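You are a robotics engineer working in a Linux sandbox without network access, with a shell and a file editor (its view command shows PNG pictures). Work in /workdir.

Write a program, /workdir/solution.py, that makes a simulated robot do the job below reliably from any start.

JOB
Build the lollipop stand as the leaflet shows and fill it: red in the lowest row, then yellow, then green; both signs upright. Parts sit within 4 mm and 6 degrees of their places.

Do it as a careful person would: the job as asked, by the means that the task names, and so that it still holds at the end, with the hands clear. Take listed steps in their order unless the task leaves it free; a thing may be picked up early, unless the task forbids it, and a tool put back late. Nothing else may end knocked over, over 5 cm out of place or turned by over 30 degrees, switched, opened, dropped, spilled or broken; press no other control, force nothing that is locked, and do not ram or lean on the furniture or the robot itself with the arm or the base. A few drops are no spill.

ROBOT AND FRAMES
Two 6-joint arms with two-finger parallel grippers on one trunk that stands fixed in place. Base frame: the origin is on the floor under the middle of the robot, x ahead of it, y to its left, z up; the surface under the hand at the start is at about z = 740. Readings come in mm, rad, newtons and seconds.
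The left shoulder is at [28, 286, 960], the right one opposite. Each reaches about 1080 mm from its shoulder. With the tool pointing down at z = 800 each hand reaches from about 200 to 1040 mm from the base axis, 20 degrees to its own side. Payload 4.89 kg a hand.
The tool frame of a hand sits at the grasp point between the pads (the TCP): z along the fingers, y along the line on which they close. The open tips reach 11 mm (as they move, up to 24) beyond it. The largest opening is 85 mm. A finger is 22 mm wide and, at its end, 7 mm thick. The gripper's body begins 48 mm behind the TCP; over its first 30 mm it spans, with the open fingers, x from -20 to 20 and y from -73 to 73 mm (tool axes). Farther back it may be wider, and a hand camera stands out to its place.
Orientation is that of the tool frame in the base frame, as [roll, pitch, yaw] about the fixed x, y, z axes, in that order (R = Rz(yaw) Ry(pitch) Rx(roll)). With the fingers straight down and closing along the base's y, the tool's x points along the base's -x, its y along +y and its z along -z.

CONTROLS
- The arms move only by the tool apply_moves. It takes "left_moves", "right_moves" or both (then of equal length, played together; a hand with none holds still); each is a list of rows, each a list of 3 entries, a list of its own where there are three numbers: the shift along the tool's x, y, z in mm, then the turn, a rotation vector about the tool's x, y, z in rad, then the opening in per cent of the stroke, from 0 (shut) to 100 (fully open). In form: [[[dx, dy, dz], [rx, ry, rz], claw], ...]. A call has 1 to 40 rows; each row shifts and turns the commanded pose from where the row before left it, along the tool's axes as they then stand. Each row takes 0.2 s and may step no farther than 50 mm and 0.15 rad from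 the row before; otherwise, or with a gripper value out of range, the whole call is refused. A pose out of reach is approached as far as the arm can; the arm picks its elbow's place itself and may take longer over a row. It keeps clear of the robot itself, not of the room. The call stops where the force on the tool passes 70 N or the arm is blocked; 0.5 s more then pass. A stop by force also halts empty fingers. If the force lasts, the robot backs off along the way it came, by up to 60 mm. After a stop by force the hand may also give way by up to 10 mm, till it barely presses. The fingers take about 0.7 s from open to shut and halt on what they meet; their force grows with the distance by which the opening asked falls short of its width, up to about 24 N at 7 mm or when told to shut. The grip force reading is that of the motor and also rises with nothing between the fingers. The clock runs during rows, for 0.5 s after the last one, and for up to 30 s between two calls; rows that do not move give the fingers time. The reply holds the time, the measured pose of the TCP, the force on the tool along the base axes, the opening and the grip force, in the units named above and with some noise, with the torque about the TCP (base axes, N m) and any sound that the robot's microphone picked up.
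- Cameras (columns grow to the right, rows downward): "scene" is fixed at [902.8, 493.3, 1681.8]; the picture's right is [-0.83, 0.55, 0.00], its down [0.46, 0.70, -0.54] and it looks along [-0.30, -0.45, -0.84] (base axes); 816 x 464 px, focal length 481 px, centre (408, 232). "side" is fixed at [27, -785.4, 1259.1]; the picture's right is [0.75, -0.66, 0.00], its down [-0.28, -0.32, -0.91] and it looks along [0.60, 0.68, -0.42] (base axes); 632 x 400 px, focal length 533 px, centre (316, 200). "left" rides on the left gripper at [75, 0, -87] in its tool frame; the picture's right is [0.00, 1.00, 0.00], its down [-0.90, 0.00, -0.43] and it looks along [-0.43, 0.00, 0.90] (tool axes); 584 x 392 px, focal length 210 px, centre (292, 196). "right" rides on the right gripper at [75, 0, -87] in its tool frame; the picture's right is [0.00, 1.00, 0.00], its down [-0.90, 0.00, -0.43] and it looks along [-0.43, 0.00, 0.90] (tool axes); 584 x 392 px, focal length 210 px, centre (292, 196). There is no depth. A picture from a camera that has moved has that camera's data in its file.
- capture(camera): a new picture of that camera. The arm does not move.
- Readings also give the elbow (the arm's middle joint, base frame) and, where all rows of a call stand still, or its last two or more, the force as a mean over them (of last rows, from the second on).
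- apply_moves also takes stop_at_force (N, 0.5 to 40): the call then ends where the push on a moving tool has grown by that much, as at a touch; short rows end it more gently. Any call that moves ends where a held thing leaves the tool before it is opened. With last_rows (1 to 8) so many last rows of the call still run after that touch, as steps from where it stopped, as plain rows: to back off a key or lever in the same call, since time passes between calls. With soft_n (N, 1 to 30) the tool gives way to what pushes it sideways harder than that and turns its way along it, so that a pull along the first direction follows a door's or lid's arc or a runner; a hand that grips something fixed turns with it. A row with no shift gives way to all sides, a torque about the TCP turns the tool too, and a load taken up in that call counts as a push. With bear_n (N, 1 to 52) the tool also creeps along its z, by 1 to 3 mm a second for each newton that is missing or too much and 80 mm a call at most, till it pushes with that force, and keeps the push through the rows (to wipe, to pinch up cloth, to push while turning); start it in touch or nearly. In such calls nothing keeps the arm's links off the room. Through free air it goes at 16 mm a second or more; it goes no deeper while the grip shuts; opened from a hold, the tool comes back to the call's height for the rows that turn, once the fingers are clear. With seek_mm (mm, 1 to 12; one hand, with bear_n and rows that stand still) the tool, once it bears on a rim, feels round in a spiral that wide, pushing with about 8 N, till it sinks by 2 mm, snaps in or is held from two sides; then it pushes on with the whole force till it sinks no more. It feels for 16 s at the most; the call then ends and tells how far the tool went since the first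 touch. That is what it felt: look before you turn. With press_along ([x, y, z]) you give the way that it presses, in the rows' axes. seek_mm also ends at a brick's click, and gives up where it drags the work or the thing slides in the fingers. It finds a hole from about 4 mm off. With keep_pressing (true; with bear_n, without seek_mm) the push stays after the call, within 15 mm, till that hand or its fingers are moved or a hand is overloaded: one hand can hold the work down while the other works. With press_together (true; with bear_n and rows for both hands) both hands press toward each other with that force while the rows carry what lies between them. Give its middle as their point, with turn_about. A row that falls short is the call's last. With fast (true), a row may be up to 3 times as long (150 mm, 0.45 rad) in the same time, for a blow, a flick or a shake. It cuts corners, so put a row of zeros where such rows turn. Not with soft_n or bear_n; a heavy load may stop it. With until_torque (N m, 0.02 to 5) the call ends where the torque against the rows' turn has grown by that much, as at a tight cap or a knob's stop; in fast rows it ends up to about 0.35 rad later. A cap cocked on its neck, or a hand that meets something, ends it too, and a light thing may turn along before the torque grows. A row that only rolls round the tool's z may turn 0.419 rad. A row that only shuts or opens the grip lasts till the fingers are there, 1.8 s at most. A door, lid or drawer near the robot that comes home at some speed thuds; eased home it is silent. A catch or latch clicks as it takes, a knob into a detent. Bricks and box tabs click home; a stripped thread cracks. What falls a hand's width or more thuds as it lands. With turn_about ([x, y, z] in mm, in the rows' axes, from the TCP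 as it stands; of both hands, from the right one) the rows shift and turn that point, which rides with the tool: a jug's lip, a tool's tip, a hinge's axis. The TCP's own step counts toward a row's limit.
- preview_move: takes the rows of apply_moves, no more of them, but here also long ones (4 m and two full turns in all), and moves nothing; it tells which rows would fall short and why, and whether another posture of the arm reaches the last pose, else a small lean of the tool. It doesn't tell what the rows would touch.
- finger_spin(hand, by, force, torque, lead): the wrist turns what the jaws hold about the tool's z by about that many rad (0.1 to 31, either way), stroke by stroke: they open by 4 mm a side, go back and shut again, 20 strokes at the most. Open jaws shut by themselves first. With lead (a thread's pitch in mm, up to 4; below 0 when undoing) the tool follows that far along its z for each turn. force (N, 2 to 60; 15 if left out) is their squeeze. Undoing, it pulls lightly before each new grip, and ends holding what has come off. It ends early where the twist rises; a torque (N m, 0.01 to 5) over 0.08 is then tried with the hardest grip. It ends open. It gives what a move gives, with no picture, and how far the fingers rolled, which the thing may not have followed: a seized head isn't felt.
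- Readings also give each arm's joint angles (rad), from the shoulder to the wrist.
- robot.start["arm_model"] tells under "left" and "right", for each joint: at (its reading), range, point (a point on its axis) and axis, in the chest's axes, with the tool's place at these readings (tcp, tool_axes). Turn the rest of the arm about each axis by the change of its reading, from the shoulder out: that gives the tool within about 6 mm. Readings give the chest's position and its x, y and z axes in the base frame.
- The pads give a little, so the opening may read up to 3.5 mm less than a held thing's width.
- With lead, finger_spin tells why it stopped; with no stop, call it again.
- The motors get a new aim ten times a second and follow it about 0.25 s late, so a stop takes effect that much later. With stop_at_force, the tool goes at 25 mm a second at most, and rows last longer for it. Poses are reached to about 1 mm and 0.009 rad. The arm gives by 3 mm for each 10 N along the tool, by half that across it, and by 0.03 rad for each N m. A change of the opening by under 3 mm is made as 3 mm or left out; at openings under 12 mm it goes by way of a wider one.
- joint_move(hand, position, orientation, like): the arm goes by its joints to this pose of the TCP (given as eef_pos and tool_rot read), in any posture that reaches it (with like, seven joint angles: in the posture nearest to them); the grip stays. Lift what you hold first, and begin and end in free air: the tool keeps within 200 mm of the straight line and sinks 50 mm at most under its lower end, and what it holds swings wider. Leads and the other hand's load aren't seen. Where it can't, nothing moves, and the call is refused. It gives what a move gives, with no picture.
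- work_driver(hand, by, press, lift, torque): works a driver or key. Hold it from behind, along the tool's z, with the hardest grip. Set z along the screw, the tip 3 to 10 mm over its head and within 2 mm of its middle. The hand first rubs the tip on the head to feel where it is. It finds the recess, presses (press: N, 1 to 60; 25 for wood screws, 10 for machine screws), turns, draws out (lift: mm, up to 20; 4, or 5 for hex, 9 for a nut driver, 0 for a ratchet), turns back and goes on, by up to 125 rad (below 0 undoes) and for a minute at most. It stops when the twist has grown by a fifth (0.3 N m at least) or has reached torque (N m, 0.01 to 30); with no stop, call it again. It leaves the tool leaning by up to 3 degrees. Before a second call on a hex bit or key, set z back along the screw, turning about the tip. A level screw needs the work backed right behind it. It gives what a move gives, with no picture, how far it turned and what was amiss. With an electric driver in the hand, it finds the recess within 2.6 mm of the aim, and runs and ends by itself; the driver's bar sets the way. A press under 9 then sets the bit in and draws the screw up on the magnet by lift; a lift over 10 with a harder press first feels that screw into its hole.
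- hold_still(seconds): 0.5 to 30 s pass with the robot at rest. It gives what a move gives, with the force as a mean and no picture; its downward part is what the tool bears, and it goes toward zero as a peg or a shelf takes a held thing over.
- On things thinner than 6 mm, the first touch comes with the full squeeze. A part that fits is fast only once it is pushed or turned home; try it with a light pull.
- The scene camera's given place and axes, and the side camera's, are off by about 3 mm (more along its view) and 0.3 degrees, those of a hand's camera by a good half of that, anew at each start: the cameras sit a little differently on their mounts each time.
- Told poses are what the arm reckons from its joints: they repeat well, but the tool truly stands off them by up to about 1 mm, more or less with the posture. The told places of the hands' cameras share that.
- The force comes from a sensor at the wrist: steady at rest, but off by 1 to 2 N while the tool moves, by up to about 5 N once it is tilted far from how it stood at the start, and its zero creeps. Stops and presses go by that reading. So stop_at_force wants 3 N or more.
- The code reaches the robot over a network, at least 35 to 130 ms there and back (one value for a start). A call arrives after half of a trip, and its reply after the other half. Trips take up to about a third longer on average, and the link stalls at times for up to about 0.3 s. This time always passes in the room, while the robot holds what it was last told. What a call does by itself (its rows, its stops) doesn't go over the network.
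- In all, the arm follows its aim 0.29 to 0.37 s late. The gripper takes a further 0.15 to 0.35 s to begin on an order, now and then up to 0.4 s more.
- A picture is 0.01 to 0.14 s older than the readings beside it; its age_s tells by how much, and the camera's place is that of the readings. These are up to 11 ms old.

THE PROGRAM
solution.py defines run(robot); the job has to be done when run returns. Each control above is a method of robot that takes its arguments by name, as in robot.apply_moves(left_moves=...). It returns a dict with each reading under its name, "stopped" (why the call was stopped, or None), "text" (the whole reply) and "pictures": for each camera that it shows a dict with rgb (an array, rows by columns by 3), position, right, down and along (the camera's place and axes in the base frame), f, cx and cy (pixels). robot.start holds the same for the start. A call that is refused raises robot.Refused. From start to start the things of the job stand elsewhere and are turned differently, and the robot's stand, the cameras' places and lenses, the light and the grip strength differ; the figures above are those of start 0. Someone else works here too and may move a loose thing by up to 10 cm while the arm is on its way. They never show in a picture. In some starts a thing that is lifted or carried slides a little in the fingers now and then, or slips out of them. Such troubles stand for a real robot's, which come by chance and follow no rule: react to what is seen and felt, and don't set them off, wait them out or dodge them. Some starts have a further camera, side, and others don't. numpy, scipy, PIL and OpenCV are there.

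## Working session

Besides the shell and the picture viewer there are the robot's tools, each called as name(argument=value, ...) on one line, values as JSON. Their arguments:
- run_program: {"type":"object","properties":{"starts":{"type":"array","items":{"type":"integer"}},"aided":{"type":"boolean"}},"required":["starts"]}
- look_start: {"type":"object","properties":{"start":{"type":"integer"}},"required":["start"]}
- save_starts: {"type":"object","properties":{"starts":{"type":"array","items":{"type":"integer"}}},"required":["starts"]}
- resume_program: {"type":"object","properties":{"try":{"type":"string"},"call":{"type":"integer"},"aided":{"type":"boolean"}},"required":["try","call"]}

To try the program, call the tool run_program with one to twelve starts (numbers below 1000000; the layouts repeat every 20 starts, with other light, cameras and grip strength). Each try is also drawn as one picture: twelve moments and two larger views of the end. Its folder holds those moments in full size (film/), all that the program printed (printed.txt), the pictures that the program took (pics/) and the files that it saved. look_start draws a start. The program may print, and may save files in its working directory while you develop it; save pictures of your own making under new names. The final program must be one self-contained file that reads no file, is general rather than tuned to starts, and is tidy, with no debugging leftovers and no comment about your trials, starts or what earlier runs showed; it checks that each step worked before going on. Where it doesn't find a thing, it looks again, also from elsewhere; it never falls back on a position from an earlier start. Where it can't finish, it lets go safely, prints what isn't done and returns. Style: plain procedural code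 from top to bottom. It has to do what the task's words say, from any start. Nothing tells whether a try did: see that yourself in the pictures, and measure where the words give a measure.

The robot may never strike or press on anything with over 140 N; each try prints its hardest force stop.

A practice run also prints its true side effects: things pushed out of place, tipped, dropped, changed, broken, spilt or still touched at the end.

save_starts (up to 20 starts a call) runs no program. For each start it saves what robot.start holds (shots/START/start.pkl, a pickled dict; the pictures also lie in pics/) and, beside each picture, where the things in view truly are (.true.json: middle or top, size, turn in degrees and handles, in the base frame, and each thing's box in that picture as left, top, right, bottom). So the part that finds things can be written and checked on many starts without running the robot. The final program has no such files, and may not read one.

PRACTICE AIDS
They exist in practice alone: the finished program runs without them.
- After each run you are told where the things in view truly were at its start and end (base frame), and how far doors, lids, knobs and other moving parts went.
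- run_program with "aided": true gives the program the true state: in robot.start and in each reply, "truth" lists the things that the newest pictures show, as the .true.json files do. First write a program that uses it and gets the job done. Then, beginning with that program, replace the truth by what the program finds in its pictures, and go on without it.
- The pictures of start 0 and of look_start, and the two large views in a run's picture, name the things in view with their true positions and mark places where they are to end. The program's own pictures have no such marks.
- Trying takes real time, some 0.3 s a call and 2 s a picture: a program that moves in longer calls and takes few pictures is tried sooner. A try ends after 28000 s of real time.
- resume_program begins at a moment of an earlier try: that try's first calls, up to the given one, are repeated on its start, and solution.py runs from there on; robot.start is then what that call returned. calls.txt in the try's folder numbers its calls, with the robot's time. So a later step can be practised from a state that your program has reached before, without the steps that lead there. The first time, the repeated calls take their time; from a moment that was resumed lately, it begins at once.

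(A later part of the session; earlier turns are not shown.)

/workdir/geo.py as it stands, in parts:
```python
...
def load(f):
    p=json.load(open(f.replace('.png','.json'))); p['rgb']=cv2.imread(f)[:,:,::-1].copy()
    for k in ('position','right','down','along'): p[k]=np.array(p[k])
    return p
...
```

```bash
cd /workdir && ls && cat p1.py
```

```text
exp.py
geo.py
kin.py
lib0.py
mont.py
off.py
ortho.py
p1.py
p3.py
pics
runs
shots
solution.py
start0
t1.py
v
"""Builds the lollipop stand in the leaflet's order and fills it. Lengths in mm, angles in degrees."""
import itertools

import cv2
import numpy as np
from scipy.optimize import least_squares
from scipy.spatial.transform import Rotation

# ---------------------------------------------------------------- frames

TABLE = 740.0
UP = np.array([0.0, 0.0, 1.0])


def unit(v):
    return v / np.linalg.norm(v, axis=-1, keepdims=True)


def frame(position=(0, 0, 0), rotation=np.eye(3)):
    T = np.eye(4)
    T[:3, :3], T[:3, 3] = rotation, position
    return T


def shift(x=0.0, y=0.0, z=0.0):
    return frame((x, y, z))


def turn(axis, degrees):
    i, j = {"x": (1, 2), "y": (2, 0), "z": (0, 1)}[axis]
    c, s = np.cos(np.radians(degrees)), np.sin(np.radians(degrees))
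    T = np.eye(4)
    T[i, i], T[i, j], T[j, i], T[j, j] = c, -s, s, c
    return T


def nudge(six):
    """A frame from three shifts and a rotation vector in degrees."""
    return frame(six[:3], cv2.Rodrigues(np.radians(np.asarray(six[3:], float)))[0])


def inverse(T):
    return frame(-T[:3, :3].T @ T[:3, 3], T[:3, :3].T)


def carry(T, points):
    return np.asarray(points, float) @ T[:3, :3].T + T[:3, 3]


def lying(x, y, yaw, z=TABLE):
    return shift(x, y, z) @ turn("z", yaw)


def heading(v):
    return np.degrees(np.arctan2(v[1], v[0]))


def between(a, b):
    return np.degrees(np.arccos(np.clip(np.sum(unit(a) * unit(b), axis=-1), -1, 1)))


def apart(A, B):
    """Distance and angle between two frames."""
    cosine = (np.trace(A[:3, :3].T @ B[:3, :3]) - 1) / 2
    return np.linalg.norm(A[:3, 3] - B[:3, 3]), np.degrees(np.arccos(np.clip(cosine, -1, 1)))


def box(x0, x1, y0, y1, z0, z1):
    """The eight corners of a box; 4, 2 and 1 are the neighbours of corner 0 along x, y and z."""
    return np.array(list(itertools.product((x0, x1), (y0, y1), (z0, z1))), float)


# Tool pointing down, with its camera on the +x side.
DOWN = turn("x", 180)

# ---------------------------------------------------------------- the parts
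# Each part has its origin under its middle. The base's x runs from front to back; the other parts
# have x along their length (a cheek's toward its low end) and y through their thickness.

SHAPES = {
    "base": [box(-94, 94, -122, 122, 0, 18)],
    "block": [box(-75, 75, -95, 95, 0, 28)],
    "rack": [box(-63, 63, -134, 134, 0, 18)],
    "rail": [box(-118, 118, -12, 12, 0, 25)],
    "plate": [box(-40, 40, -2, 2, 0, 38), box(-37, 37, -2, 2, 0, 42)],
    "sign": [box(-118, 118, -2, 2, 0, 83), box(-112, 112, -2, 2, 0, 89), box(-106, 106, -2, 2, 0, 95)],
    "cheek": [box(a, b, -3, 3, 0, top) for a, b, top in (
        (-72, -64.5, 160), (-59.5, -52, 160), (-72, -52, 140), (-72, -44.6, 85), (-72, -10, 78), (-19.4, -10, 85),
        (-72, -2.6, 61), (-72, 32, 54), (22.6, 32, 61), (-72, 39.4, 37), (-72, 72, 30), (64.6, 72, 37))],
}
HOLES = (-69.0, -23.0, 23.0, 69.0)
BLOCK_HOLES = np.array([(x, y, 28.0) for x in (-50, 0, 50) for y in HOLES])
RAIL_HOLES = np.array([(x, 0.0, 25.0) for x in HOLES])
BALL, STICK, STICK_RADIUS, HOLE_DEPTH = 13.0, 71.0, 2.0, 17.0

# Where the parts stand in the rack, and where they belong on the base.
IN_RACK = {
    "cheek 1": lying(-45, 40, 90, 6), "cheek 2": lying(1, 40, 90, 6),
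    "plate": lying(-45, -85, 90, 6), "sign": lying(45, 0, 90, 6),
}
CHEEK_SEATS = [lying(9, y, 180, 6) for y in (-100, 100)]
PLATE_SEAT = lying(-81, 0, 90, 6)
RAIL_SEATS = [lying(x, 0, 90, z) for x, z in ((-43, 31), (-1, 55), (41, 79))]
SIGN_SEAT = lying(71, 0, 90, 146)
ROWS = (("green", 2), ("yellow", 1), ("red", 0))


def kind_of(name):
    return name.split()[0]


def solids(name, T):
    return [carry(T, piece) for piece in SHAPES[kind_of(name)]]


# ---------------------------------------------------------------- the hand

def tip_reach(gap):
    """How far the finger tips stand beyond the TCP at an opening."""
    return np.sqrt(57.15 ** 2 - (gap / 2 - 4.9) ** 2) - 32.4


def hand_outline(gap):
    """Convex pieces, in the tool frame, that cover the hand as its own camera sees it."""
    face, tip = gap / 2, tip_reach(gap)
    pieces = [box(-21, 21, -42, 42, -80, -47)]
    for side in (-1, 1):
        pad = box(-11, 11, face, face + 12, tip - 38, tip)
        link = np.vstack([box(-15, 15, face - 3, face + 33, tip - 52, tip - 38), box(-20, 20, 5, 72, -80, -60)])
        pieces += [pad * [1, side, 1], link * [1, side, 1]]
    return pieces
```

```bash
cd /workdir && cat p3.py && cat kin.py && cat off.py && cat t1.py
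```

```text
# ---------------------------------------------------------------- pictures

def ramp(value, low, high):
    return np.clip((value - low) / (high - low), 0, 1)


def project(view, points):
    """Pixel places and depths of points."""
    local = (np.asarray(points, float) - view["at"][:3, 3]) @ view["at"][:3, :3]
    depth = local[..., 2]
    return local[..., :2] * (view["f"] / np.maximum(depth, 4.0))[..., None] + view["centre"], depth


def ray(view, pixel):
    return unit(view["at"][:3, :3] @ np.append((pixel - view["centre"]) / view["f"], 1.0))


def sample(image, pixels, outside=0.0):
    flat = np.asarray(pixels, np.float32).reshape(-1, 2)
    wide = np.resize(flat, (len(flat) // 1024 + 1, 1024, 2))
    values = cv2.remap(image, wide, None, cv2.INTER_LINEAR, borderValue=outside)
    return values.reshape((-1,) + image.shape[2:])[:len(flat)].reshape(np.shape(pixels)[:-1] + image.shape[2:])


def free_of(view, pieces, grow=2):
    """A mask that is 1 where none of the convex pieces is in the picture."""
    mask = np.ones(view["rgb"].shape[:2], np.uint8)
    for piece in pieces:
        pixels, depth = project(view, piece)
        if depth.max() > 4:
            cv2.fillConvexPoly(mask, cv2.convexHull(np.round(pixels).astype(np.int32)), 0)
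    return cv2.erode(mask, np.ones((2 * grow + 1,) * 2, np.uint8)).astype(np.float32)


def table_tint(views):
    """The colour of the grey table as a camera shows it."""
    spots = np.array(list(itertools.product(range(350, 760, 10), range(-450, 460, 10), [TABLE])))
    colours = np.vstack([sample(v["rgb"], project(v, spots)[0])[sample(v["open"], project(v, spots)[0]) > 0.99] for v in views])
    colours = colours[(colours.max(1) < 245) & (colours.min(1) > 60)]
    tint = np.median(colours / colours.mean(1, keepdims=True), axis=0)
    return tint.astype(np.float32)


def channel(view, name):
    """A colour measure of a picture: 'is ...' is a share from 0 to 1, the others are plain differences."""
    if name not in view["channels"]:
        r, g, b = cv2.split(view["rgb"])
        top = np.maximum(np.maximum(r, g), b) + 20
        measures = {
            "red": lambda: r - np.maximum(g, b),
            "yellow": lambda: np.minimum(r, g) - b - 0.5 * np.maximum(r - g, 0),
            "green": lambda: g - np.maximum(r, b),
            "blue": lambda: b - r,
            "pink": lambda: np.minimum(r, b) - g + 0.3 * (r - g),
            "wood": lambda: r - b,
            "light": lambda: (r + g + b) / 3,
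            "dark": lambda: -(r + g + b) / 3,
            "white": lambda: np.minimum(np.minimum(r, g), b),
            "shade": lambda: -np.log((r + g + b) / 3 + 10),
            "is red": lambda: ramp(channel(view, "red") / top, 0.33, 0.5),
            "is yellow": lambda: ramp(channel(view, "yellow") / top, 0.2, 0.34),
            "is green": lambda: ramp(channel(view, "green") / top, 0.17, 0.32),
            "is blue": lambda: ramp(channel(view, "blue") / top, 0.25, 0.45),
            "is pink": lambda: ramp((np.minimum(r, b) - g) / top, 0.05, 0.14),
            "is wood": lambda: ramp(channel(view, "wood") / top, 0.15, 0.3) * ramp((g - b) / top, 0.04, 0.12) * ramp((r - g) / top, 0.02, 0.08),
            "is ring": lambda: ramp(channel(view, "blue") / top, 0.0, 0.3),
        }
        view["channels"][name] = measures[name]().astype(np.float32)
    return view["channels"][name]


# ---------------------------------------------------------------- coarse search over the table

WORK_AREA = (220, 1100, -760, 640)


def plan_map(views, name, z, area, cell):
    """A channel as it lies on the level z, averaged over the pictures that show the spot; and their count."""
    x, y = np.meshgrid(np.arange(area[0], area[1], cell), np.arange(area[2], area[3], cell), indexing="ij")
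    points = np.stack([x, y, np.full(x.shape, z)], -1)
    total, count = np.zeros(x.shape, np.float32), np.zeros(x.shape, np.float32)
    for view in views:
        pixels, depth = project(view, points)
        seen = (sample(view["open"], pixels) > 0.99) & (depth > 30)
        total += seen * sample(channel(view, name), pixels)
        count += seen
    return total / np.maximum(count, 1), count


def search(views, probes, yaws, area=WORK_AREA, cell=3.0, count=1, spacing=40.0):
    """The best places of a pattern lying on the table, as (score, frame).

    A probe is (channel, height, points, reference points or None, cap); it adds the channel's mean at the
    points, less that at the reference points, up to the cap.
    """
    rim = int(160 / cell)
    maps = {}
    for name, z, *_ in probes:
        if (name, z) not in maps:
            values, seen = plan_map(views, name, TABLE + z, area, cell)
            maps[name, z] = np.pad(np.where(seen > 0, values, np.nan), rim, constant_values=np.nan)
    rows, columns = values.shape

    def mean_at(image, points, yaw):
        steps = np.round(np.asarray(points) @ turn("z", yaw)[:2, :2].T / cell).astype(int) + rim
        return sum(image[i:i + rows, j:j + columns] for i, j in steps) / len(steps)

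    best, best_yaw = np.full((rows, columns), -9.0, np.float32), np.zeros((rows, columns))
    for yaw in yaws:
        score = 0
        for name, z, points, reference, cap in probes:
            value = mean_at(maps[name, z], points, yaw)
            if reference is not None:
                value = value - mean_at(maps[name, z], reference, yaw)
            score = score + np.nan_to_num(np.clip(value / cap, -1, 1)) / len(probes)
        best_yaw[score > best] = yaw
        best = np.maximum(best, score)
    best, found = best + 0.2 * (cv2.blur(best, (3, 3)) - best), []
    for _ in range(count):
        i, j = np.unravel_index(np.argmax(best), best.shape)
        found.append((float(best[i, j]), lying(area[0] + i * cell, area[2] + j * cell, best_yaw[i, j])))
        cv2.circle(best, (int(j), int(i)), int(spacing / cell), -9, -1)
    return found


def rim_probes(name, half_x, half_y, z, cap, depth=6):
    """Probes that compare the inside of a rectangle with its outside, all along its rim."""
    probes = []
    for side in (-1, 1):
        for share in (-0.8, -0.27, 0.27, 0.8):
            probes.append((name, z, [(side * (half_x - depth), share * half_y)], [(side * (half_x + depth), share * half_y)], cap))
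            probes.append((name, z, [(share * half_x, side * (half_y - depth))], [(share * half_x, side * (half_y + depth))], cap))
    return probes


def rail_probes():
    probes = []
    for x in HOLES:
        probes.append(("is ring", 25, [(x - 3, 0), (x + 3, 0), (x, -3), (x, 3)], [(x - 15, 0), (x + 15, 0)], 0.4))
        probes.append(("shade", 25, [(x, 0)], [(x - 15, 0), (x + 15, 0)], 0.3))
    for x in (-100, 100):
        probes.append(("light", 25, [(x, -5), (x, 5)], [(x, -19), (x, 19)], 60))
    return probes


def rack_probes(names):
    marks = {"cheek": ("is blue", ((25, (-62, -20, 20, 62)), (65, (-62, -25)), (140, (-62,)))),
             "plate": ("is yellow", ((34, (-34, 0, 34)),)),
             "sign": ("is pink", ((88, (-100, -50, 0, 50, 100)), (22, (-110, 110))))}
    probes = rim_probes("is wood", 63, 134, 18, 1.0, 9)[::3]
    for name in names:
        colour, levels = marks[kind_of(name)]
        for z, spots in levels:
            probes += [(colour, z + 6, carry(IN_RACK[name], [(x, 0, 0)])[:, :2], None, 1.0) for x in spots]
    return probes


# ---------------------------------------------------------------- fitting outlines and dots

def outline_samples(view, pieces):
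    """Points on the outline of a union of convex pieces, with the outward direction in the picture."""
    hulls, points, normals = [], [], []
    for piece in pieces:
        pixels = project(view, piece)[0]
        order = cv2.convexHull(pixels.astype(np.float32), returnPoints=False)[:, 0]
        a, b = pixels[order], pixels[np.roll(order, -1)]
        outward = unit((b - a)[:, ::-1] * [1, -1] + 1e-9)
        hulls.append((a, outward))
        for k, (i, j) in enumerate(zip(order, np.roll(order, -1))):
            n = int(min(np.linalg.norm(b[k] - a[k]) / 3, 60))
            share = (np.arange(n)[:, None] + 1) / (n + 1)
            points.append(piece[i] + share * (piece[j] - piece[i]))
            normals.append(np.tile(outward[k], (n, 1)))
    points, normals = np.vstack(points), np.vstack(normals)
    pixels, depth = project(view, points)
    keep = depth > 25
    for a, outward in hulls:
        keep &= (((pixels + 0.4 * normals)[:, None] - a) * outward).sum(-1).max(1) > 0
    return points[keep], normals[keep]


def find_edges(image, mask, pixels, normals, reach, least):
    """Where the image falls off along each normal: the places, and flags for 'in sight' and 'found'."""
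    steps = np.arange(-reach - 1.5, reach + 1.6, 0.5)
    lines = pixels[:, None] + steps[:, None] * normals[:, None]
    along = normals[:, None, ::-1] * [1, -1]
    profile = sum(sample(image, lines + k * along) for k in (-0.8, 0, 0.8)) / 3
    clear = sample(mask, lines) > 0.99
    fall = np.where(clear[:, :-4] & clear[:, 4:], profile[:, :-4] - profile[:, 4:], 0)
    middle = steps[2:-2]
    peak = np.argmax((fall * (1 - 0.4 * np.abs(middle) / reach))[:, 1:-1], axis=1) + 1
    low, top, high = (fall[np.arange(len(peak)), peak + k] for k in (-1, 0, 1))
    offset = middle[peak] + np.clip(0.25 * (low - high) / np.minimum(low - 2 * top + high, -1e-6), -0.5, 0.5)
    in_sight = clear[:, np.abs(steps) <= 2.5].all(1)
    return pixels + offset[:, None] * normals, in_sight, in_sight & (top > least) & (top >= np.maximum(low, high))


def fit_outline(views, pieces, T, name, spread, hidden=(), reaches=(8, 4, 2.5), least=10.0):
    """Moves a shape so that its outline meets the edges in the pictures.

    spread says how far each of the six freedoms of its frame may be off (0: fixed).
    Returns the frame and the share of the visible outline that was met.
    """
    spread = np.asarray(spread, float)
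    free = spread > 0
    masks = [view["open"] * free_of(view, hidden) for view in views]

    def moved(x):
        six = np.zeros(6)
        six[free] = x[:-1] * spread[free]
        return T @ nudge(six)

    x = np.zeros(free.sum() + 1)
    for reach in reaches:
        now, matches, total = moved(x), [], 0
        for view, mask in zip(views, masks):
            points, normals = outline_samples(view, [carry(now, piece) for piece in pieces])
            if len(points):
                edges, in_sight, found = find_edges(channel(view, name), mask, project(view, points)[0], normals, reach, least)
                matches.append((view, carry(inverse(now), points[found]), normals[found], edges[found]))
                total += in_sight.sum()
        if sum(len(match[1]) for match in matches) < 8:
            return T, 0.0

        def misses(x):
            now = moved(x)
            return np.concatenate([((project(v, carry(now, p))[0] - e) * n).sum(1) + 0.15 * x[-1] for v, p, n, e in matches] + [x])

        x = least_squares(misses, x, loss="cauchy", f_scale=reach / 5, max_nfev=20).x
    return moved(x), float((np.abs(misses(x)[:-len(x)]) < 1.0).sum() / total)


def find_dot(view, name, centre, radius, reach, mask):
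    """The pixel at the middle of a level round mark near a point, or None."""
    grid = np.arange(-radius - reach - 3, radius + reach + 3.1, 0.5)
    x, y = np.meshgrid(grid, grid, indexing="ij")
    pixels = project(view, centre + np.stack([x, y, 0 * x], -1))[0]
    patch, clear = sample(channel(view, name), pixels), sample(mask, pixels) > 0.99
    n = int(2 * radius + 5)
    distance = np.hypot(*np.mgrid[-n:n + 1, -n:n + 1]) / 2
    mark = np.clip(radius + 0.5 - distance, 0, 1)
    if name == "blue":
        mark *= np.clip(distance - 0.6 * radius + 0.5, 0, 1)
    match = cv2.matchTemplate(patch, cv2.GaussianBlur(mark, (0, 0), 1.5).astype(np.float32), cv2.TM_CCOEFF_NORMED)
    i, j = np.unravel_index(np.argmax(match), match.shape)
    inside = 0 < i < len(match) - 1 and 0 < j < len(match) - 1
    if not inside or match[i, j] < 0.6 or not clear[i + 3:i + 2 * n - 2, j + 3:j + 2 * n - 2].all():
        return None
    fine = [0.25 * (a - c) / min(a - 2 * b + c, -1e-6) for a, b, c in (match[i - 1:i + 2, j], match[i, j - 1:j + 2])]
    return project(view, centre + [grid[i + n] + fine[0], grid[j + n] + fine[1], 0])[0]


def fit_dots(views, dots, T, name, radius, spread, hidden=(), reach=7.0):
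    """Moves a frame so that its dots meet the marks in the pictures; returns it and how many were met."""
    spread = np.asarray(spread, float)
    matches = []
    for view in views:
        mask = view["open"] * free_of(view, hidden, 1)
        for dot in dots:
            pixel = find_dot(view, name, carry(T, dot), radius, reach, mask)
            if pixel is not None:
                matches.append((view, dot, pixel))
    if not matches:
        return T, 0

    def misses(x):
        now = T @ nudge(x * spread)
        return np.concatenate([project(view, carry(now, dot))[0] - pixel for view, dot, pixel in matches] + [0.3 * x])

    x = least_squares(misses, np.zeros(6), loss="soft_l1", f_scale=0.5, max_nfev=30).x
    return T @ nudge(x * spread), int((np.linalg.norm(misses(x)[:-6].reshape(-1, 2), axis=1) < 1.5).sum())
import numpy as np, cv2, time
from scipy.spatial.transform import Rotation as Rot
S={}
def Rz(a):
    c,s=np.cos(np.radians(a)),np.sin(np.radians(a)); return np.array([[c,-s,0],[s,c,0],[0,0,1.]])
def Ry(a):
    c,s=np.cos(np.radians(a)),np.sin(np.radians(a)); return np.array([[c,0,s],[0,1.,0],[-s,0,c]])
DOWN=np.diag([-1.,1,-1])
def ik(h,p,R):
    m=np.array([1,1 if h=='right' else -1,1.])
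    z=R[:,2]*m; x=R[:,0]*m
    P=np.array(p)*m-242.1*z-[60,-420,960]
    r=np.hypot(P[0],P[1])
    if r<140: return None
    q1=np.arctan2(P[1],P[0])-np.arcsin(133.8/r)
    n=np.array([-np.sin(q1),np.cos(q1),0]); f=np.array([np.cos(q1),np.sin(q1),0])
    q6=np.arccos(z@n); e=np.cross(z,n)/np.sin(q6)
    W=P-100*e; a,b=W@f,W[2]
    c=(a*a+b*b-425**2-392**2)/(2*425*392)
    if c>1: return None
    q4=np.arccos(c); q2=np.arctan2(a,b)-np.arctan2(392*np.sin(q4),425+392*c)
    q5=q2+q4-np.arctan2(-e[2],e@f)
    q7=np.arctan2(x@np.cross(e,z),-x@e)
    return np.array([q1,q2,q4,q5,q6,q7])
# offline helpers
import json,glob,sys,time
for f in ('p1.py','p3.py'): exec(open('/workdir/'+f).read())
MOUNT=frame((75.6,0,-87.5),np.array([[0,1,0],[-0.9035,0,-0.4286],[-0.4286,0,0.9035]]).T)
def loadv(f,gap=85.2):
    p=json.load(open(f.replace('.png','.json')))
    u,_,w=np.linalg.svd(np.array([p['right'],p['down'],p['along']]).T)
    v=dict(rgb=cv2.imread(f)[:,:,::-1].astype(np.float32),at=frame(p['position'],u@w),f=p['f'],centre=np.array([p['cx'],p['cy']])-0.5,channels={},file=f)
    v['tool']=v['at']@inverse(MOUNT)
    v['open']=free_of(v,[carry(v['tool'],q) for q in hand_outline(gap)],4)
    return v
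def survey(s):
    D=glob.glob(f'/workdir/runs/00[56]_start{s}/pics')[0]; V={}
    for h in ('left','right'):
        V[h]=[loadv(f) for f in sorted(glob.glob(D+f'/*{h}.png'))[1:]]
        t=table_tint(V[h])
        for v in V[h]: v['rgb']=v['rgb']/t
    return V
def truth(s): return json.load(open(f'/workdir/shots/{s}/pics/000_scene.true.json'))['things']
def wrap(a,m=360): return (a+m/2)%m-m/2
def show(v,pieces=(),pts=(),sc=1):
    im=np.clip(v['rgb']*(0.6+0.4*v['open'][...,None]),0,255).astype(np.uint8)[:,:,::-1].copy()
    im=cv2.resize(im,None,fx=sc,fy=sc,interpolation=cv2.INTER_CUBIC)
    for P in pieces:
        q,n=outline_samples(v,P)
        for a in project(v,q)[0]: cv2.circle(im,tuple(int(k) for k in (a+.5)*sc),0,(255,0,255),1)
    for p in pts: cv2.circle(im,tuple(int(k) for k in np.clip((project(v,p)[0]+.5)*sc,-9999,9999)),1,(255,255,0),-1)
    return im
from off import *
FLAT=[20,20,0,0,0,5]
for s in range(20):
    V=survey(s); A=V['left']+V['right']; tr=truth(s); t0=time.time()
    (sc,B),(sc2,_)=search(A,rim_probes('shade',94,122,18,0.5),range(0,180,3),count=2,spacing=150)
    B,q=fit_outline(A,SHAPES['base'],B,'dark',FLAT)
    t=tr[0]; o=f"{s} base {sc:.2f}/{sc2:.2f} q{q:.2f} {np.round(B[:2,3]-t['centre'][:2],1)} {wrap(heading(B[:,0])-90-t['yaw'],180):.1f}"
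    R=search(A,rail_probes(),range(0,180,3),count=6,spacing=20); o+=' rails'
    for sc,T in R:
        T,n=fit_dots(A,RAIL_HOLES,T,'blue',6,FLAT)
        d=min(np.linalg.norm(T[:2,3]-t['centre'][:2]) for t in tr if t['name']=='white rail'); o+=f' {sc:.2f}:{n}:{d:.0f}'
    (sc,K),(sc2,_)=search(A,rack_probes(IN_RACK),range(0,360,4),cell=4,count=2)
    K,q=fit_outline(A,solids('cheek',IN_RACK['cheek 1'])+solids('cheek',IN_RACK['cheek 2']),K,'blue',FLAT)
    t=[t for t in tr if t['name']=='pink sign'][0]
    o+=f" rack {sc:.2f}/{sc2:.2f} q{q:.2f} {np.round((K@IN_RACK['sign'])[:2,3]-t['centre'][:2],1)} {wrap(heading(K[:,0])-90-t['yaw']):.1f}"
    (sc,K),(sc2,_)=search(A,rim_probes('is wood',75,95,28,1,9),range(0,180,4),cell=4,count=2,spacing=100)
    K,n=fit_dots(A,BLOCK_HOLES,K,'shade',2.5,FLAT,reach=10)
    o+=f" block {sc:.2f}/{sc2:.2f} {n} {np.round(K[:2,3],1)} {wrap(heading(K[:,0]),180):.1f} t{time.time()-t0:.1f}"
    print(o)
```

```bash
cd /workdir && cat lib0.py && cat exp.py && ls runs && cat mont.py
```

```text
import numpy as np, cv2, time
from scipy.spatial.transform import Rotation as Rot
S={}
def Rz(a): return Rot.from_euler('z',a,degrees=True).as_matrix()
def Ry(a): return Rot.from_euler('y',a,degrees=True).as_matrix()
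def Rx(a): return Rot.from_euler('x',a,degrees=True).as_matrix()
DOWN=np.diag([-1.,1,-1])
def pose(h):
    r=S['r']; return np.array(r[h+'_eef_pos'],float), Rot.from_euler('xyz',r[h+'_tool_rot']).as_matrix()
def init(robot):
    S['robot']=robot; S['r']=robot.start; S['claw']={h:robot.start[h+'_finger_gap']/85*100 for h in ('left','right')}
    for h in ('left','right'): S['claw'][h]=min(100,S['claw'][h])
def rows_to(h,wps,claw=None,step=45,rstep=0.14):
    p,R=pose(h); rows=[]
    c=S['claw'][h] if claw is None else claw
    S['claw'][h]=c
    for (p1,R1) in wps:
        p1=np.array(p1,float)
        rv=Rot.from_matrix(R.T@R1).as_rotvec()
        n=int(max(1,np.ceil(np.linalg.norm(p1-p)/step),np.ceil(np.linalg.norm(rv)/rstep)))
        d=(p1-p)/n
        for i in range(n):
            rows.append([list(map(float,R.T@d)),list(map(float,rv/n)),float(c)])
            R=R@Rot.from_rotvec(rv/n).as_matrix()
        p=p1
    return rows
def play(h,rows,**kw):
    for i in range(0,len(rows),40):
        r=S['robot'].apply_moves(**{h+'_moves':rows[i:i+40]},**kw); S['r']=r
        if r['stopped']: print('STOP',r['stopped']); break
    return r
def go(h,p,R,claw=None,step=45,**kw):
    r=play(h,rows_to(h,[(p,R)],claw,step),**kw)
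    q,Q=pose(h)
    print(h,'go',np.round(p,1),'err',np.round(q-p,1),np.round(np.degrees(Rot.from_matrix(Q@R.T).as_rotvec()),2),'F',r[h+'_wrist_force'],'gap',r[h+'_finger_gap'],'t',r['time'],list(r['pictures']))
    return r
def snap(c):
    r=S['robot'].capture(camera=c); S['r']={**S['r'],**r}; return r['pictures'][c]
CAMP=np.array([75,0,-87.])
def campose(cp,R):
    return np.array(cp,float)-R@CAMP, R
def look(h,target,d,az,el,off=15):
    v=Rz(az)@np.array([np.cos(np.radians(el)),0,-np.sin(np.radians(el))])
    R=Rz(az)@Ry(-(90-el-25.4+off))@DOWN
    go(h,*campose(np.array(target)-v*d,R))
def grip(h,mm):
    S['claw'][h]=mm/85*100
    r=play(h,[[[0,0,0],[0,0,0],mm/85*100]]); print('grip',mm,r[h+'_finger_gap'],r[h+'_grasp_force'],r['time']); return r
def run(robot):
    init(robot)
    h='right'
    go('left',[560,250,1000],DOWN)
    go(h,[700,-130,960],Rz(90)@DOWN,claw=36/85*100)
    look('left',[700,-130,970],210,-90,5,8)
    snap('left'); print(pose(h))
    grip(h,10); snap('left')
    go(h,[700,-130,960],DOWN); snap('left')
    for d in (0.3,0.3,0.3,-0.3,-0.3,0.6,-0.6,1,-1):
        p0,R0=pose(h); play(h,[[[d,d,0],[0,0,d/200],10/85*100]]); p1,R1=pose(h); print(d,np.round(R0.T@(p1-p0),2),np.round(Rot.from_matrix(R0.T@R1).as_rotvec()*200,2))
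    for i in range(3):
        p0,R0=pose(h); play(h,[[[0,0,0],[0,0,0],10/85*100]]); p1,R1=pose(h); print(0,np.round(R0.T@(p1-p0),2),np.round(Rot.from_matrix(R0.T@R1).as_rotvec()*200,2))
    for i in range(4): go(h,[680,-130,940],Rz(10)@DOWN)
002_start0
003_start0
004_start1
005_start0
005_start1
005_start2
005_start3
005_start4
005_start5
005_start6
005_start7
005_start8
005_start9
006_start10
006_start11
006_start12
006_start13
006_start14
006_start15
006_start16
006_start17
006_start18
006_start19
007_start0
008_start4
import sys, cv2, numpy as np
# usage: mont.py out cols scale files...
out=sys.argv[1]; cols=int(sys.argv[2]); sc=float(sys.argv[3])
ims=[]
for f in sys.argv[4:]:
    im=cv2.imread(f)
    if im is None: continue
    im=cv2.resize(im,None,fx=sc,fy=sc,interpolation=cv2.INTER_CUBIC if sc>1 else cv2.INTER_AREA)
    cv2.putText(im,f[-28:],(3,12),cv2.FONT_HERSHEY_SIMPLEX,0.4,(0,255,255),1)
    ims.append(im)
h=max(i.shape[0] for i in ims); w=max(i.shape[1] for i in ims)
rows=(len(ims)+cols-1)//cols
M=np.zeros((rows*h,cols*w,3),np.uint8)
for k,i in enumerate(ims):
    M[(k//cols)*h:(k//cols)*h+i.shape[0],(k%cols)*w:(k%cols)*w+i.shape[1]]=i
cv2.imwrite(out,M)
```

View /workdir/start0/pics/000_scene.png

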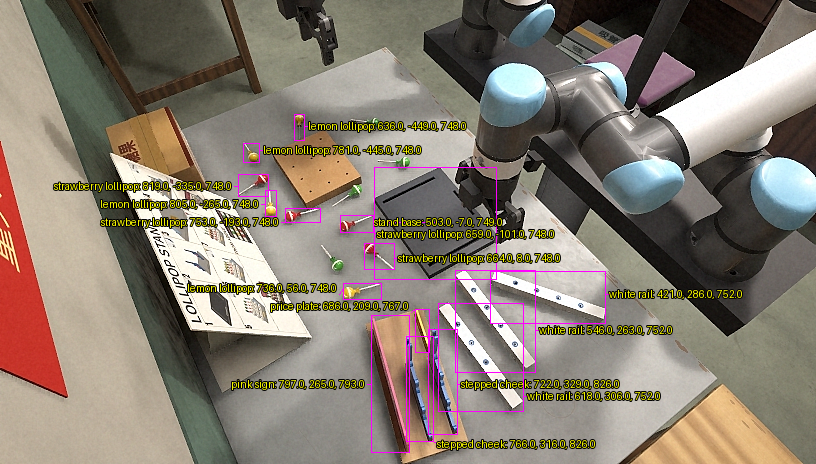

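```bash
cd /workdir && ls runs/006_start14 runs/006_start14/pics && python mont.py v/a.png 3 0.9 $(ls runs/006_start14/pics/*left.png | tail -2) $(ls runs/006_start14/pics/*right.png | tail -4) && python -c "
import json
for t in json.load(open('shots/14/pics/000_scene.true.json'))['things']: print({k:v for k,v in t.items() if k!='box'})"
```

```text
runs/006_start14:
calls.txt
film
film.png
pics
printed.txt
solution.py

runs/006_start14/pics:
000_left.json
000_left.png
000_right.json
000_right.png
000_scene.json
000_scene.png
000_side.json
000_side.png
002_left.json
002_left.png
003_right.json
003_right.png
005_left.json
005_left.png
006_right.json
006_right.png
009_right.json
009_right.png
011_right.json
011_right.png
{'name': 'stand base', 'centre': [600.0, -15.0, 749.0], 'size': [244.0, 188.0, 18.0], 'yaw': -90.0, 'tilt': 0, 'foot_top_z': [740.0, 758.0]}
{'name': 'stepped cheek', 'centre': [746.0, 366.0, 826.0], 'size': [144.0, 6.0, 160.0], 'yaw': -78.0, 'tilt': 0, 'foot_top_z': [746.0, 906.0]}
{'name': 'stepped cheek', 'centre': [701.0, 356.0, 826.0], 'size': [144.0, 6.0, 160.0], 'yaw': -78.0, 'tilt': 0, 'foot_top_z': [746.0, 906.0]}
{'name': 'price plate', 'centre': [728.0, 234.0, 767.0], 'size': [80.0, 4.0, 42.0], 'yaw': -78.0, 'tilt': 0, 'foot_top_z': [746.0, 788.0]}
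{'name': 'pink sign', 'centre': [798.0, 336.0, 793.0], 'size': [236.0, 4.0, 95.0], 'yaw': -78.0, 'tilt': 0, 'foot_top_z': [746.0, 841.0]}
{'name': 'white rail', 'centre': [345.0, 135.0, 752.0], 'size': [236.0, 24.0, 25.0], 'yaw': -102.0, 'tilt': 0, 'foot_top_z': [740.0, 765.0]}
{'name': 'strawberry lollipop', 'centre': [664.0, -161.0, 748.0], 'size': [26.0, 26.0, 84.0], 'yaw': -66.0, 'tilt': 81, 'foot_top_z': [726.0, 770.0]}
{'name': 'strawberry lollipop', 'centre': [436.0, -70.0, 748.0], 'size': [26.0, 26.0, 84.0], 'yaw': -99.0, 'tilt': 81, 'foot_top_z': [726.0, 770.0]}
{'name': 'strawberry lollipop', 'centre': [423.0, -330.0, 748.0], 'size': [26.0, 26.0, 84.0], 'yaw': -23.0, 'tilt': 81, 'foot_top_z': [726.0, 770.0]}
{'name': 'strawberry lollipop', 'centre': [720.0, -455.0, 748.0], 'size': [26.0, 26.0, 84.0], 'yaw': 180.0, 'tilt': 81, 'foot_top_z': [726.0, 770.0]}
{'name': 'white rail', 'centre': [535.0, 268.0, 752.0], 'size': [236.0, 24.0, 25.0], 'yaw': -70.0, 'tilt': 0, 'foot_top_z': [740.0, 765.0]}
{'name': 'lemon lollipop', 'centre': [761.0, -110.0, 748.0], 'size': [26.0, 26.0, 84.0], 'yaw': 58.0, 'tilt': 81, 'foot_top_z': [726.0, 770.0]}
{'name': 'lemon lollipop', 'centre': [758.0, -157.0, 748.0], 'size': [26.0, 26.0, 84.0], 'yaw': 61.0, 'tilt': 81, 'foot_top_z': [726.0, 770.0]}
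{'name': 'lemon lollipop', 'centre': [590.0, -168.0, 748.0], 'size': [26.0, 26.0, 84.0], 'yaw': -70.0, 'tilt': 81, 'foot_top_z': [726.0, 770.0]}
{'name': 'lemon lollipop', 'centre': [762.0, -311.0, 748.0], 'size': [26.0, 26.0, 84.0], 'yaw': -145.0, 'tilt': 81, 'foot_top_z': [726.0, 770.0]}
{'name': 'white rail', 'centre': [625.0, 292.0, 752.0], 'size': [236.0, 24.0, 25.0], 'yaw': -86.0, 'tilt': 0, 'foot_top_z': [740.0, 765.0]}
```

View /workdir/v/a.png

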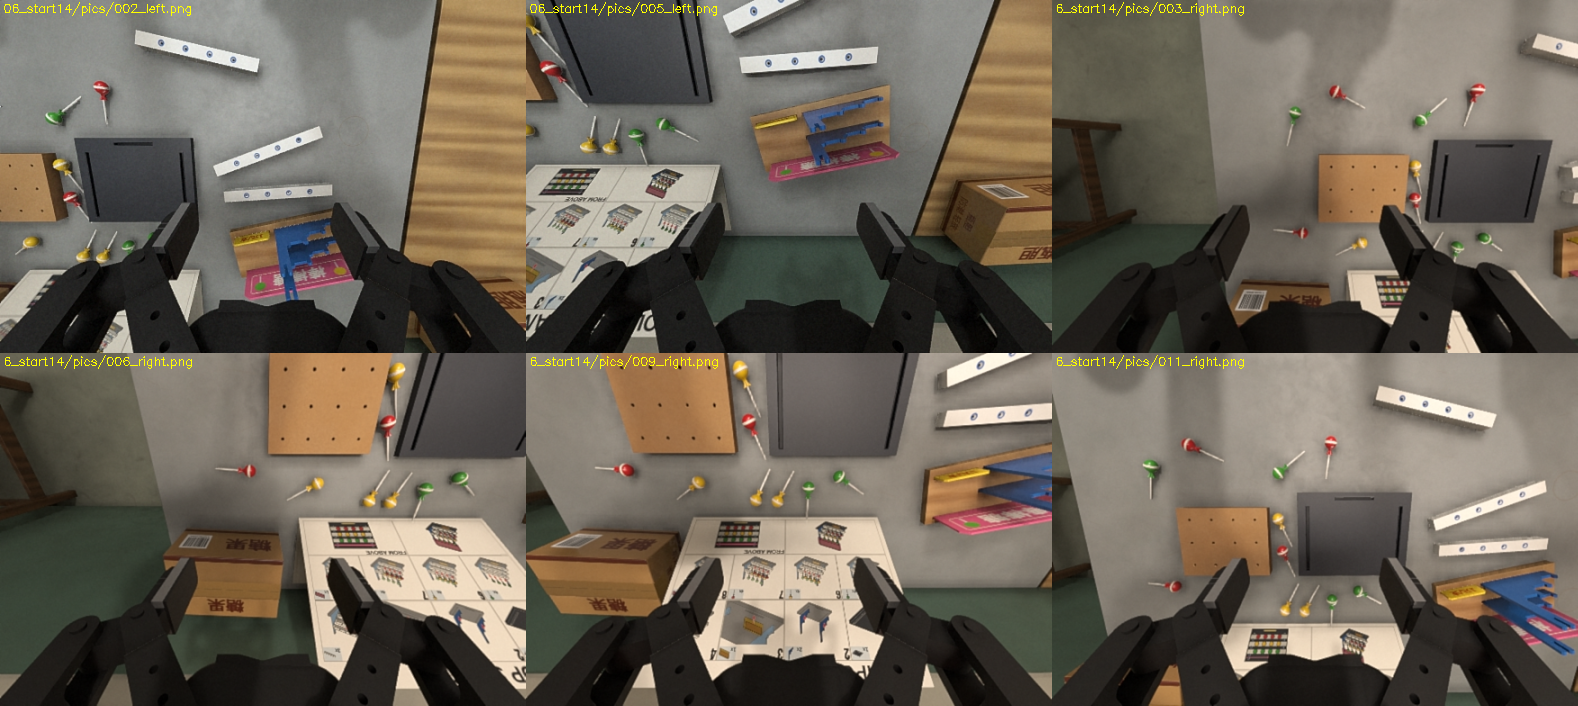

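```bash
cd /workdir && ls runs/008_start4/pics runs/007_start0/pics | head -80; ls v; cat runs/008_start4/printed.txt | head -30
```

```text
runs/007_start0/pics:
000_left.json
000_left.png
000_right.json
000_right.png
000_scene.json
000_scene.png
000_side.json
000_side.png
005_right.json
005_right.png
007_right.json
007_right.png
008_left.json
008_left.png
010_right.json
010_right.png
012_right.json
012_right.png
013_left.json
013_left.png
016_right.json
016_right.png
017_left.json
017_left.png
020_right.json
020_right.png
023_right.json
023_right.png
028_right.json
028_right.png
029_left.json
029_left.png
034_right.json
034_right.png
035_left.json
035_left.png
037_right.json
037_right.png
038_left.json
038_left.png
040_right.json
040_right.png
041_left.json
041_left.png

runs/008_start4/pics:
000_left.json
000_left.png
000_right.json
000_right.png
000_scene.json
000_scene.png
000_side.json
000_side.png
005_left.json
005_left.png
007_left.json
007_left.png
009_left.json
009_left.png
a.png
b.png
c.png
left go [ 560  250 1000] err [-0.2  0.  -0.1] [-0.21 -0.11  0.09] F [0.5, 0.0, 0.4] gap 85.2 t 1.2 []
right go [ 700 -130  960] err [ 0.7 -0.5 -0.2] [-0.4   0.09 -0.18] F [-0.6, -0.5, 0.1] gap 36.0 t 4.3 []
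left go [ 700.   -29.8 1024.5] err [-1.3 -0.4  1.1] [-0.07  0.14 -0.34] F [0.0, -0.1, -1.2] gap 85.2 t 7.7 []
(array([ 700.5, -130.6,  960. ]), array([[-5.20358468e-03, -9.99986301e-01,  5.66627395e-04],
       [-9.99973961e-01,  5.20068559e-03, -5.00299456e-03],
       [ 4.99997917e-03, -5.92646147e-04, -9.99987324e-01]]))
grip 10 10.0 0.0 9.1
right go [ 700 -130  960] err [-0.2  0.1  0. ] [ 0.32 -0.12 -0.43] F [-0.6, 0.5, -0.1] gap 10.0 t 12.2 []
0.3 [ 0.1  0.  -0.2] [-0.   0.  -0.4]
0.3 [0.51 1.   0.1 ] [0. 0. 0.]
0.3 [0. 0. 0.] [0. 0. 0.]
-0.3 [0. 0. 0.] [0. 0. 0.]
-0.3 [0. 0. 0.] [0. 0. 0.]
0.6 [0. 0. 0.] [0. 0. 0.]
-0.6 [0. 0. 0.] [0. 0. 0.]
1 [0.7 0.8 0.1] [ 0.   -0.01  1.6 ]
-1 [-0.61 -0.79 -0.2 ] [-0.    0.01 -1.8 ]
0 [0. 0. 0.] [0. 0. 0.]
0 [0. 0. 0.] [0. 0. 0.]
0 [0. 0. 0.] [0. 0. 0.]
right go [ 680 -130  940] err [-0.1 -0.4 -0.1] [ 0.17  0.2  -0.11] F [-0.1, -0.5, -0.2] gap 10.0 t 23.4 []
right go [ 680 -130  940] err [-0.2 -0.3  0. ] [-0.32 -0.06 -0.17] F [-0.5, 0.0, 0.0] gap 10.0 t 24.2 []
right go [ 680 -130  940] err [ 0.6  0.2 -0.1] [0.17 0.21 0.4 ] F [-0.4, 0.1, 0.0] gap 10.0 t 25.1 []
right go [ 680 -130  940] err [-0.3 -0.4  0. ] [-0.32 -0.06 -0.17] F [0.1, 0.2, 0.2] gap 10.0 t 25.9 []
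```

```bash
cd /workdir && python mont.py v/a.png 3 0.9 runs/008_start4/pics/005_left.png runs/008_start4/pics/007_left.png runs/008_start4/pics/009_left.png
```

```text
(no output)
```

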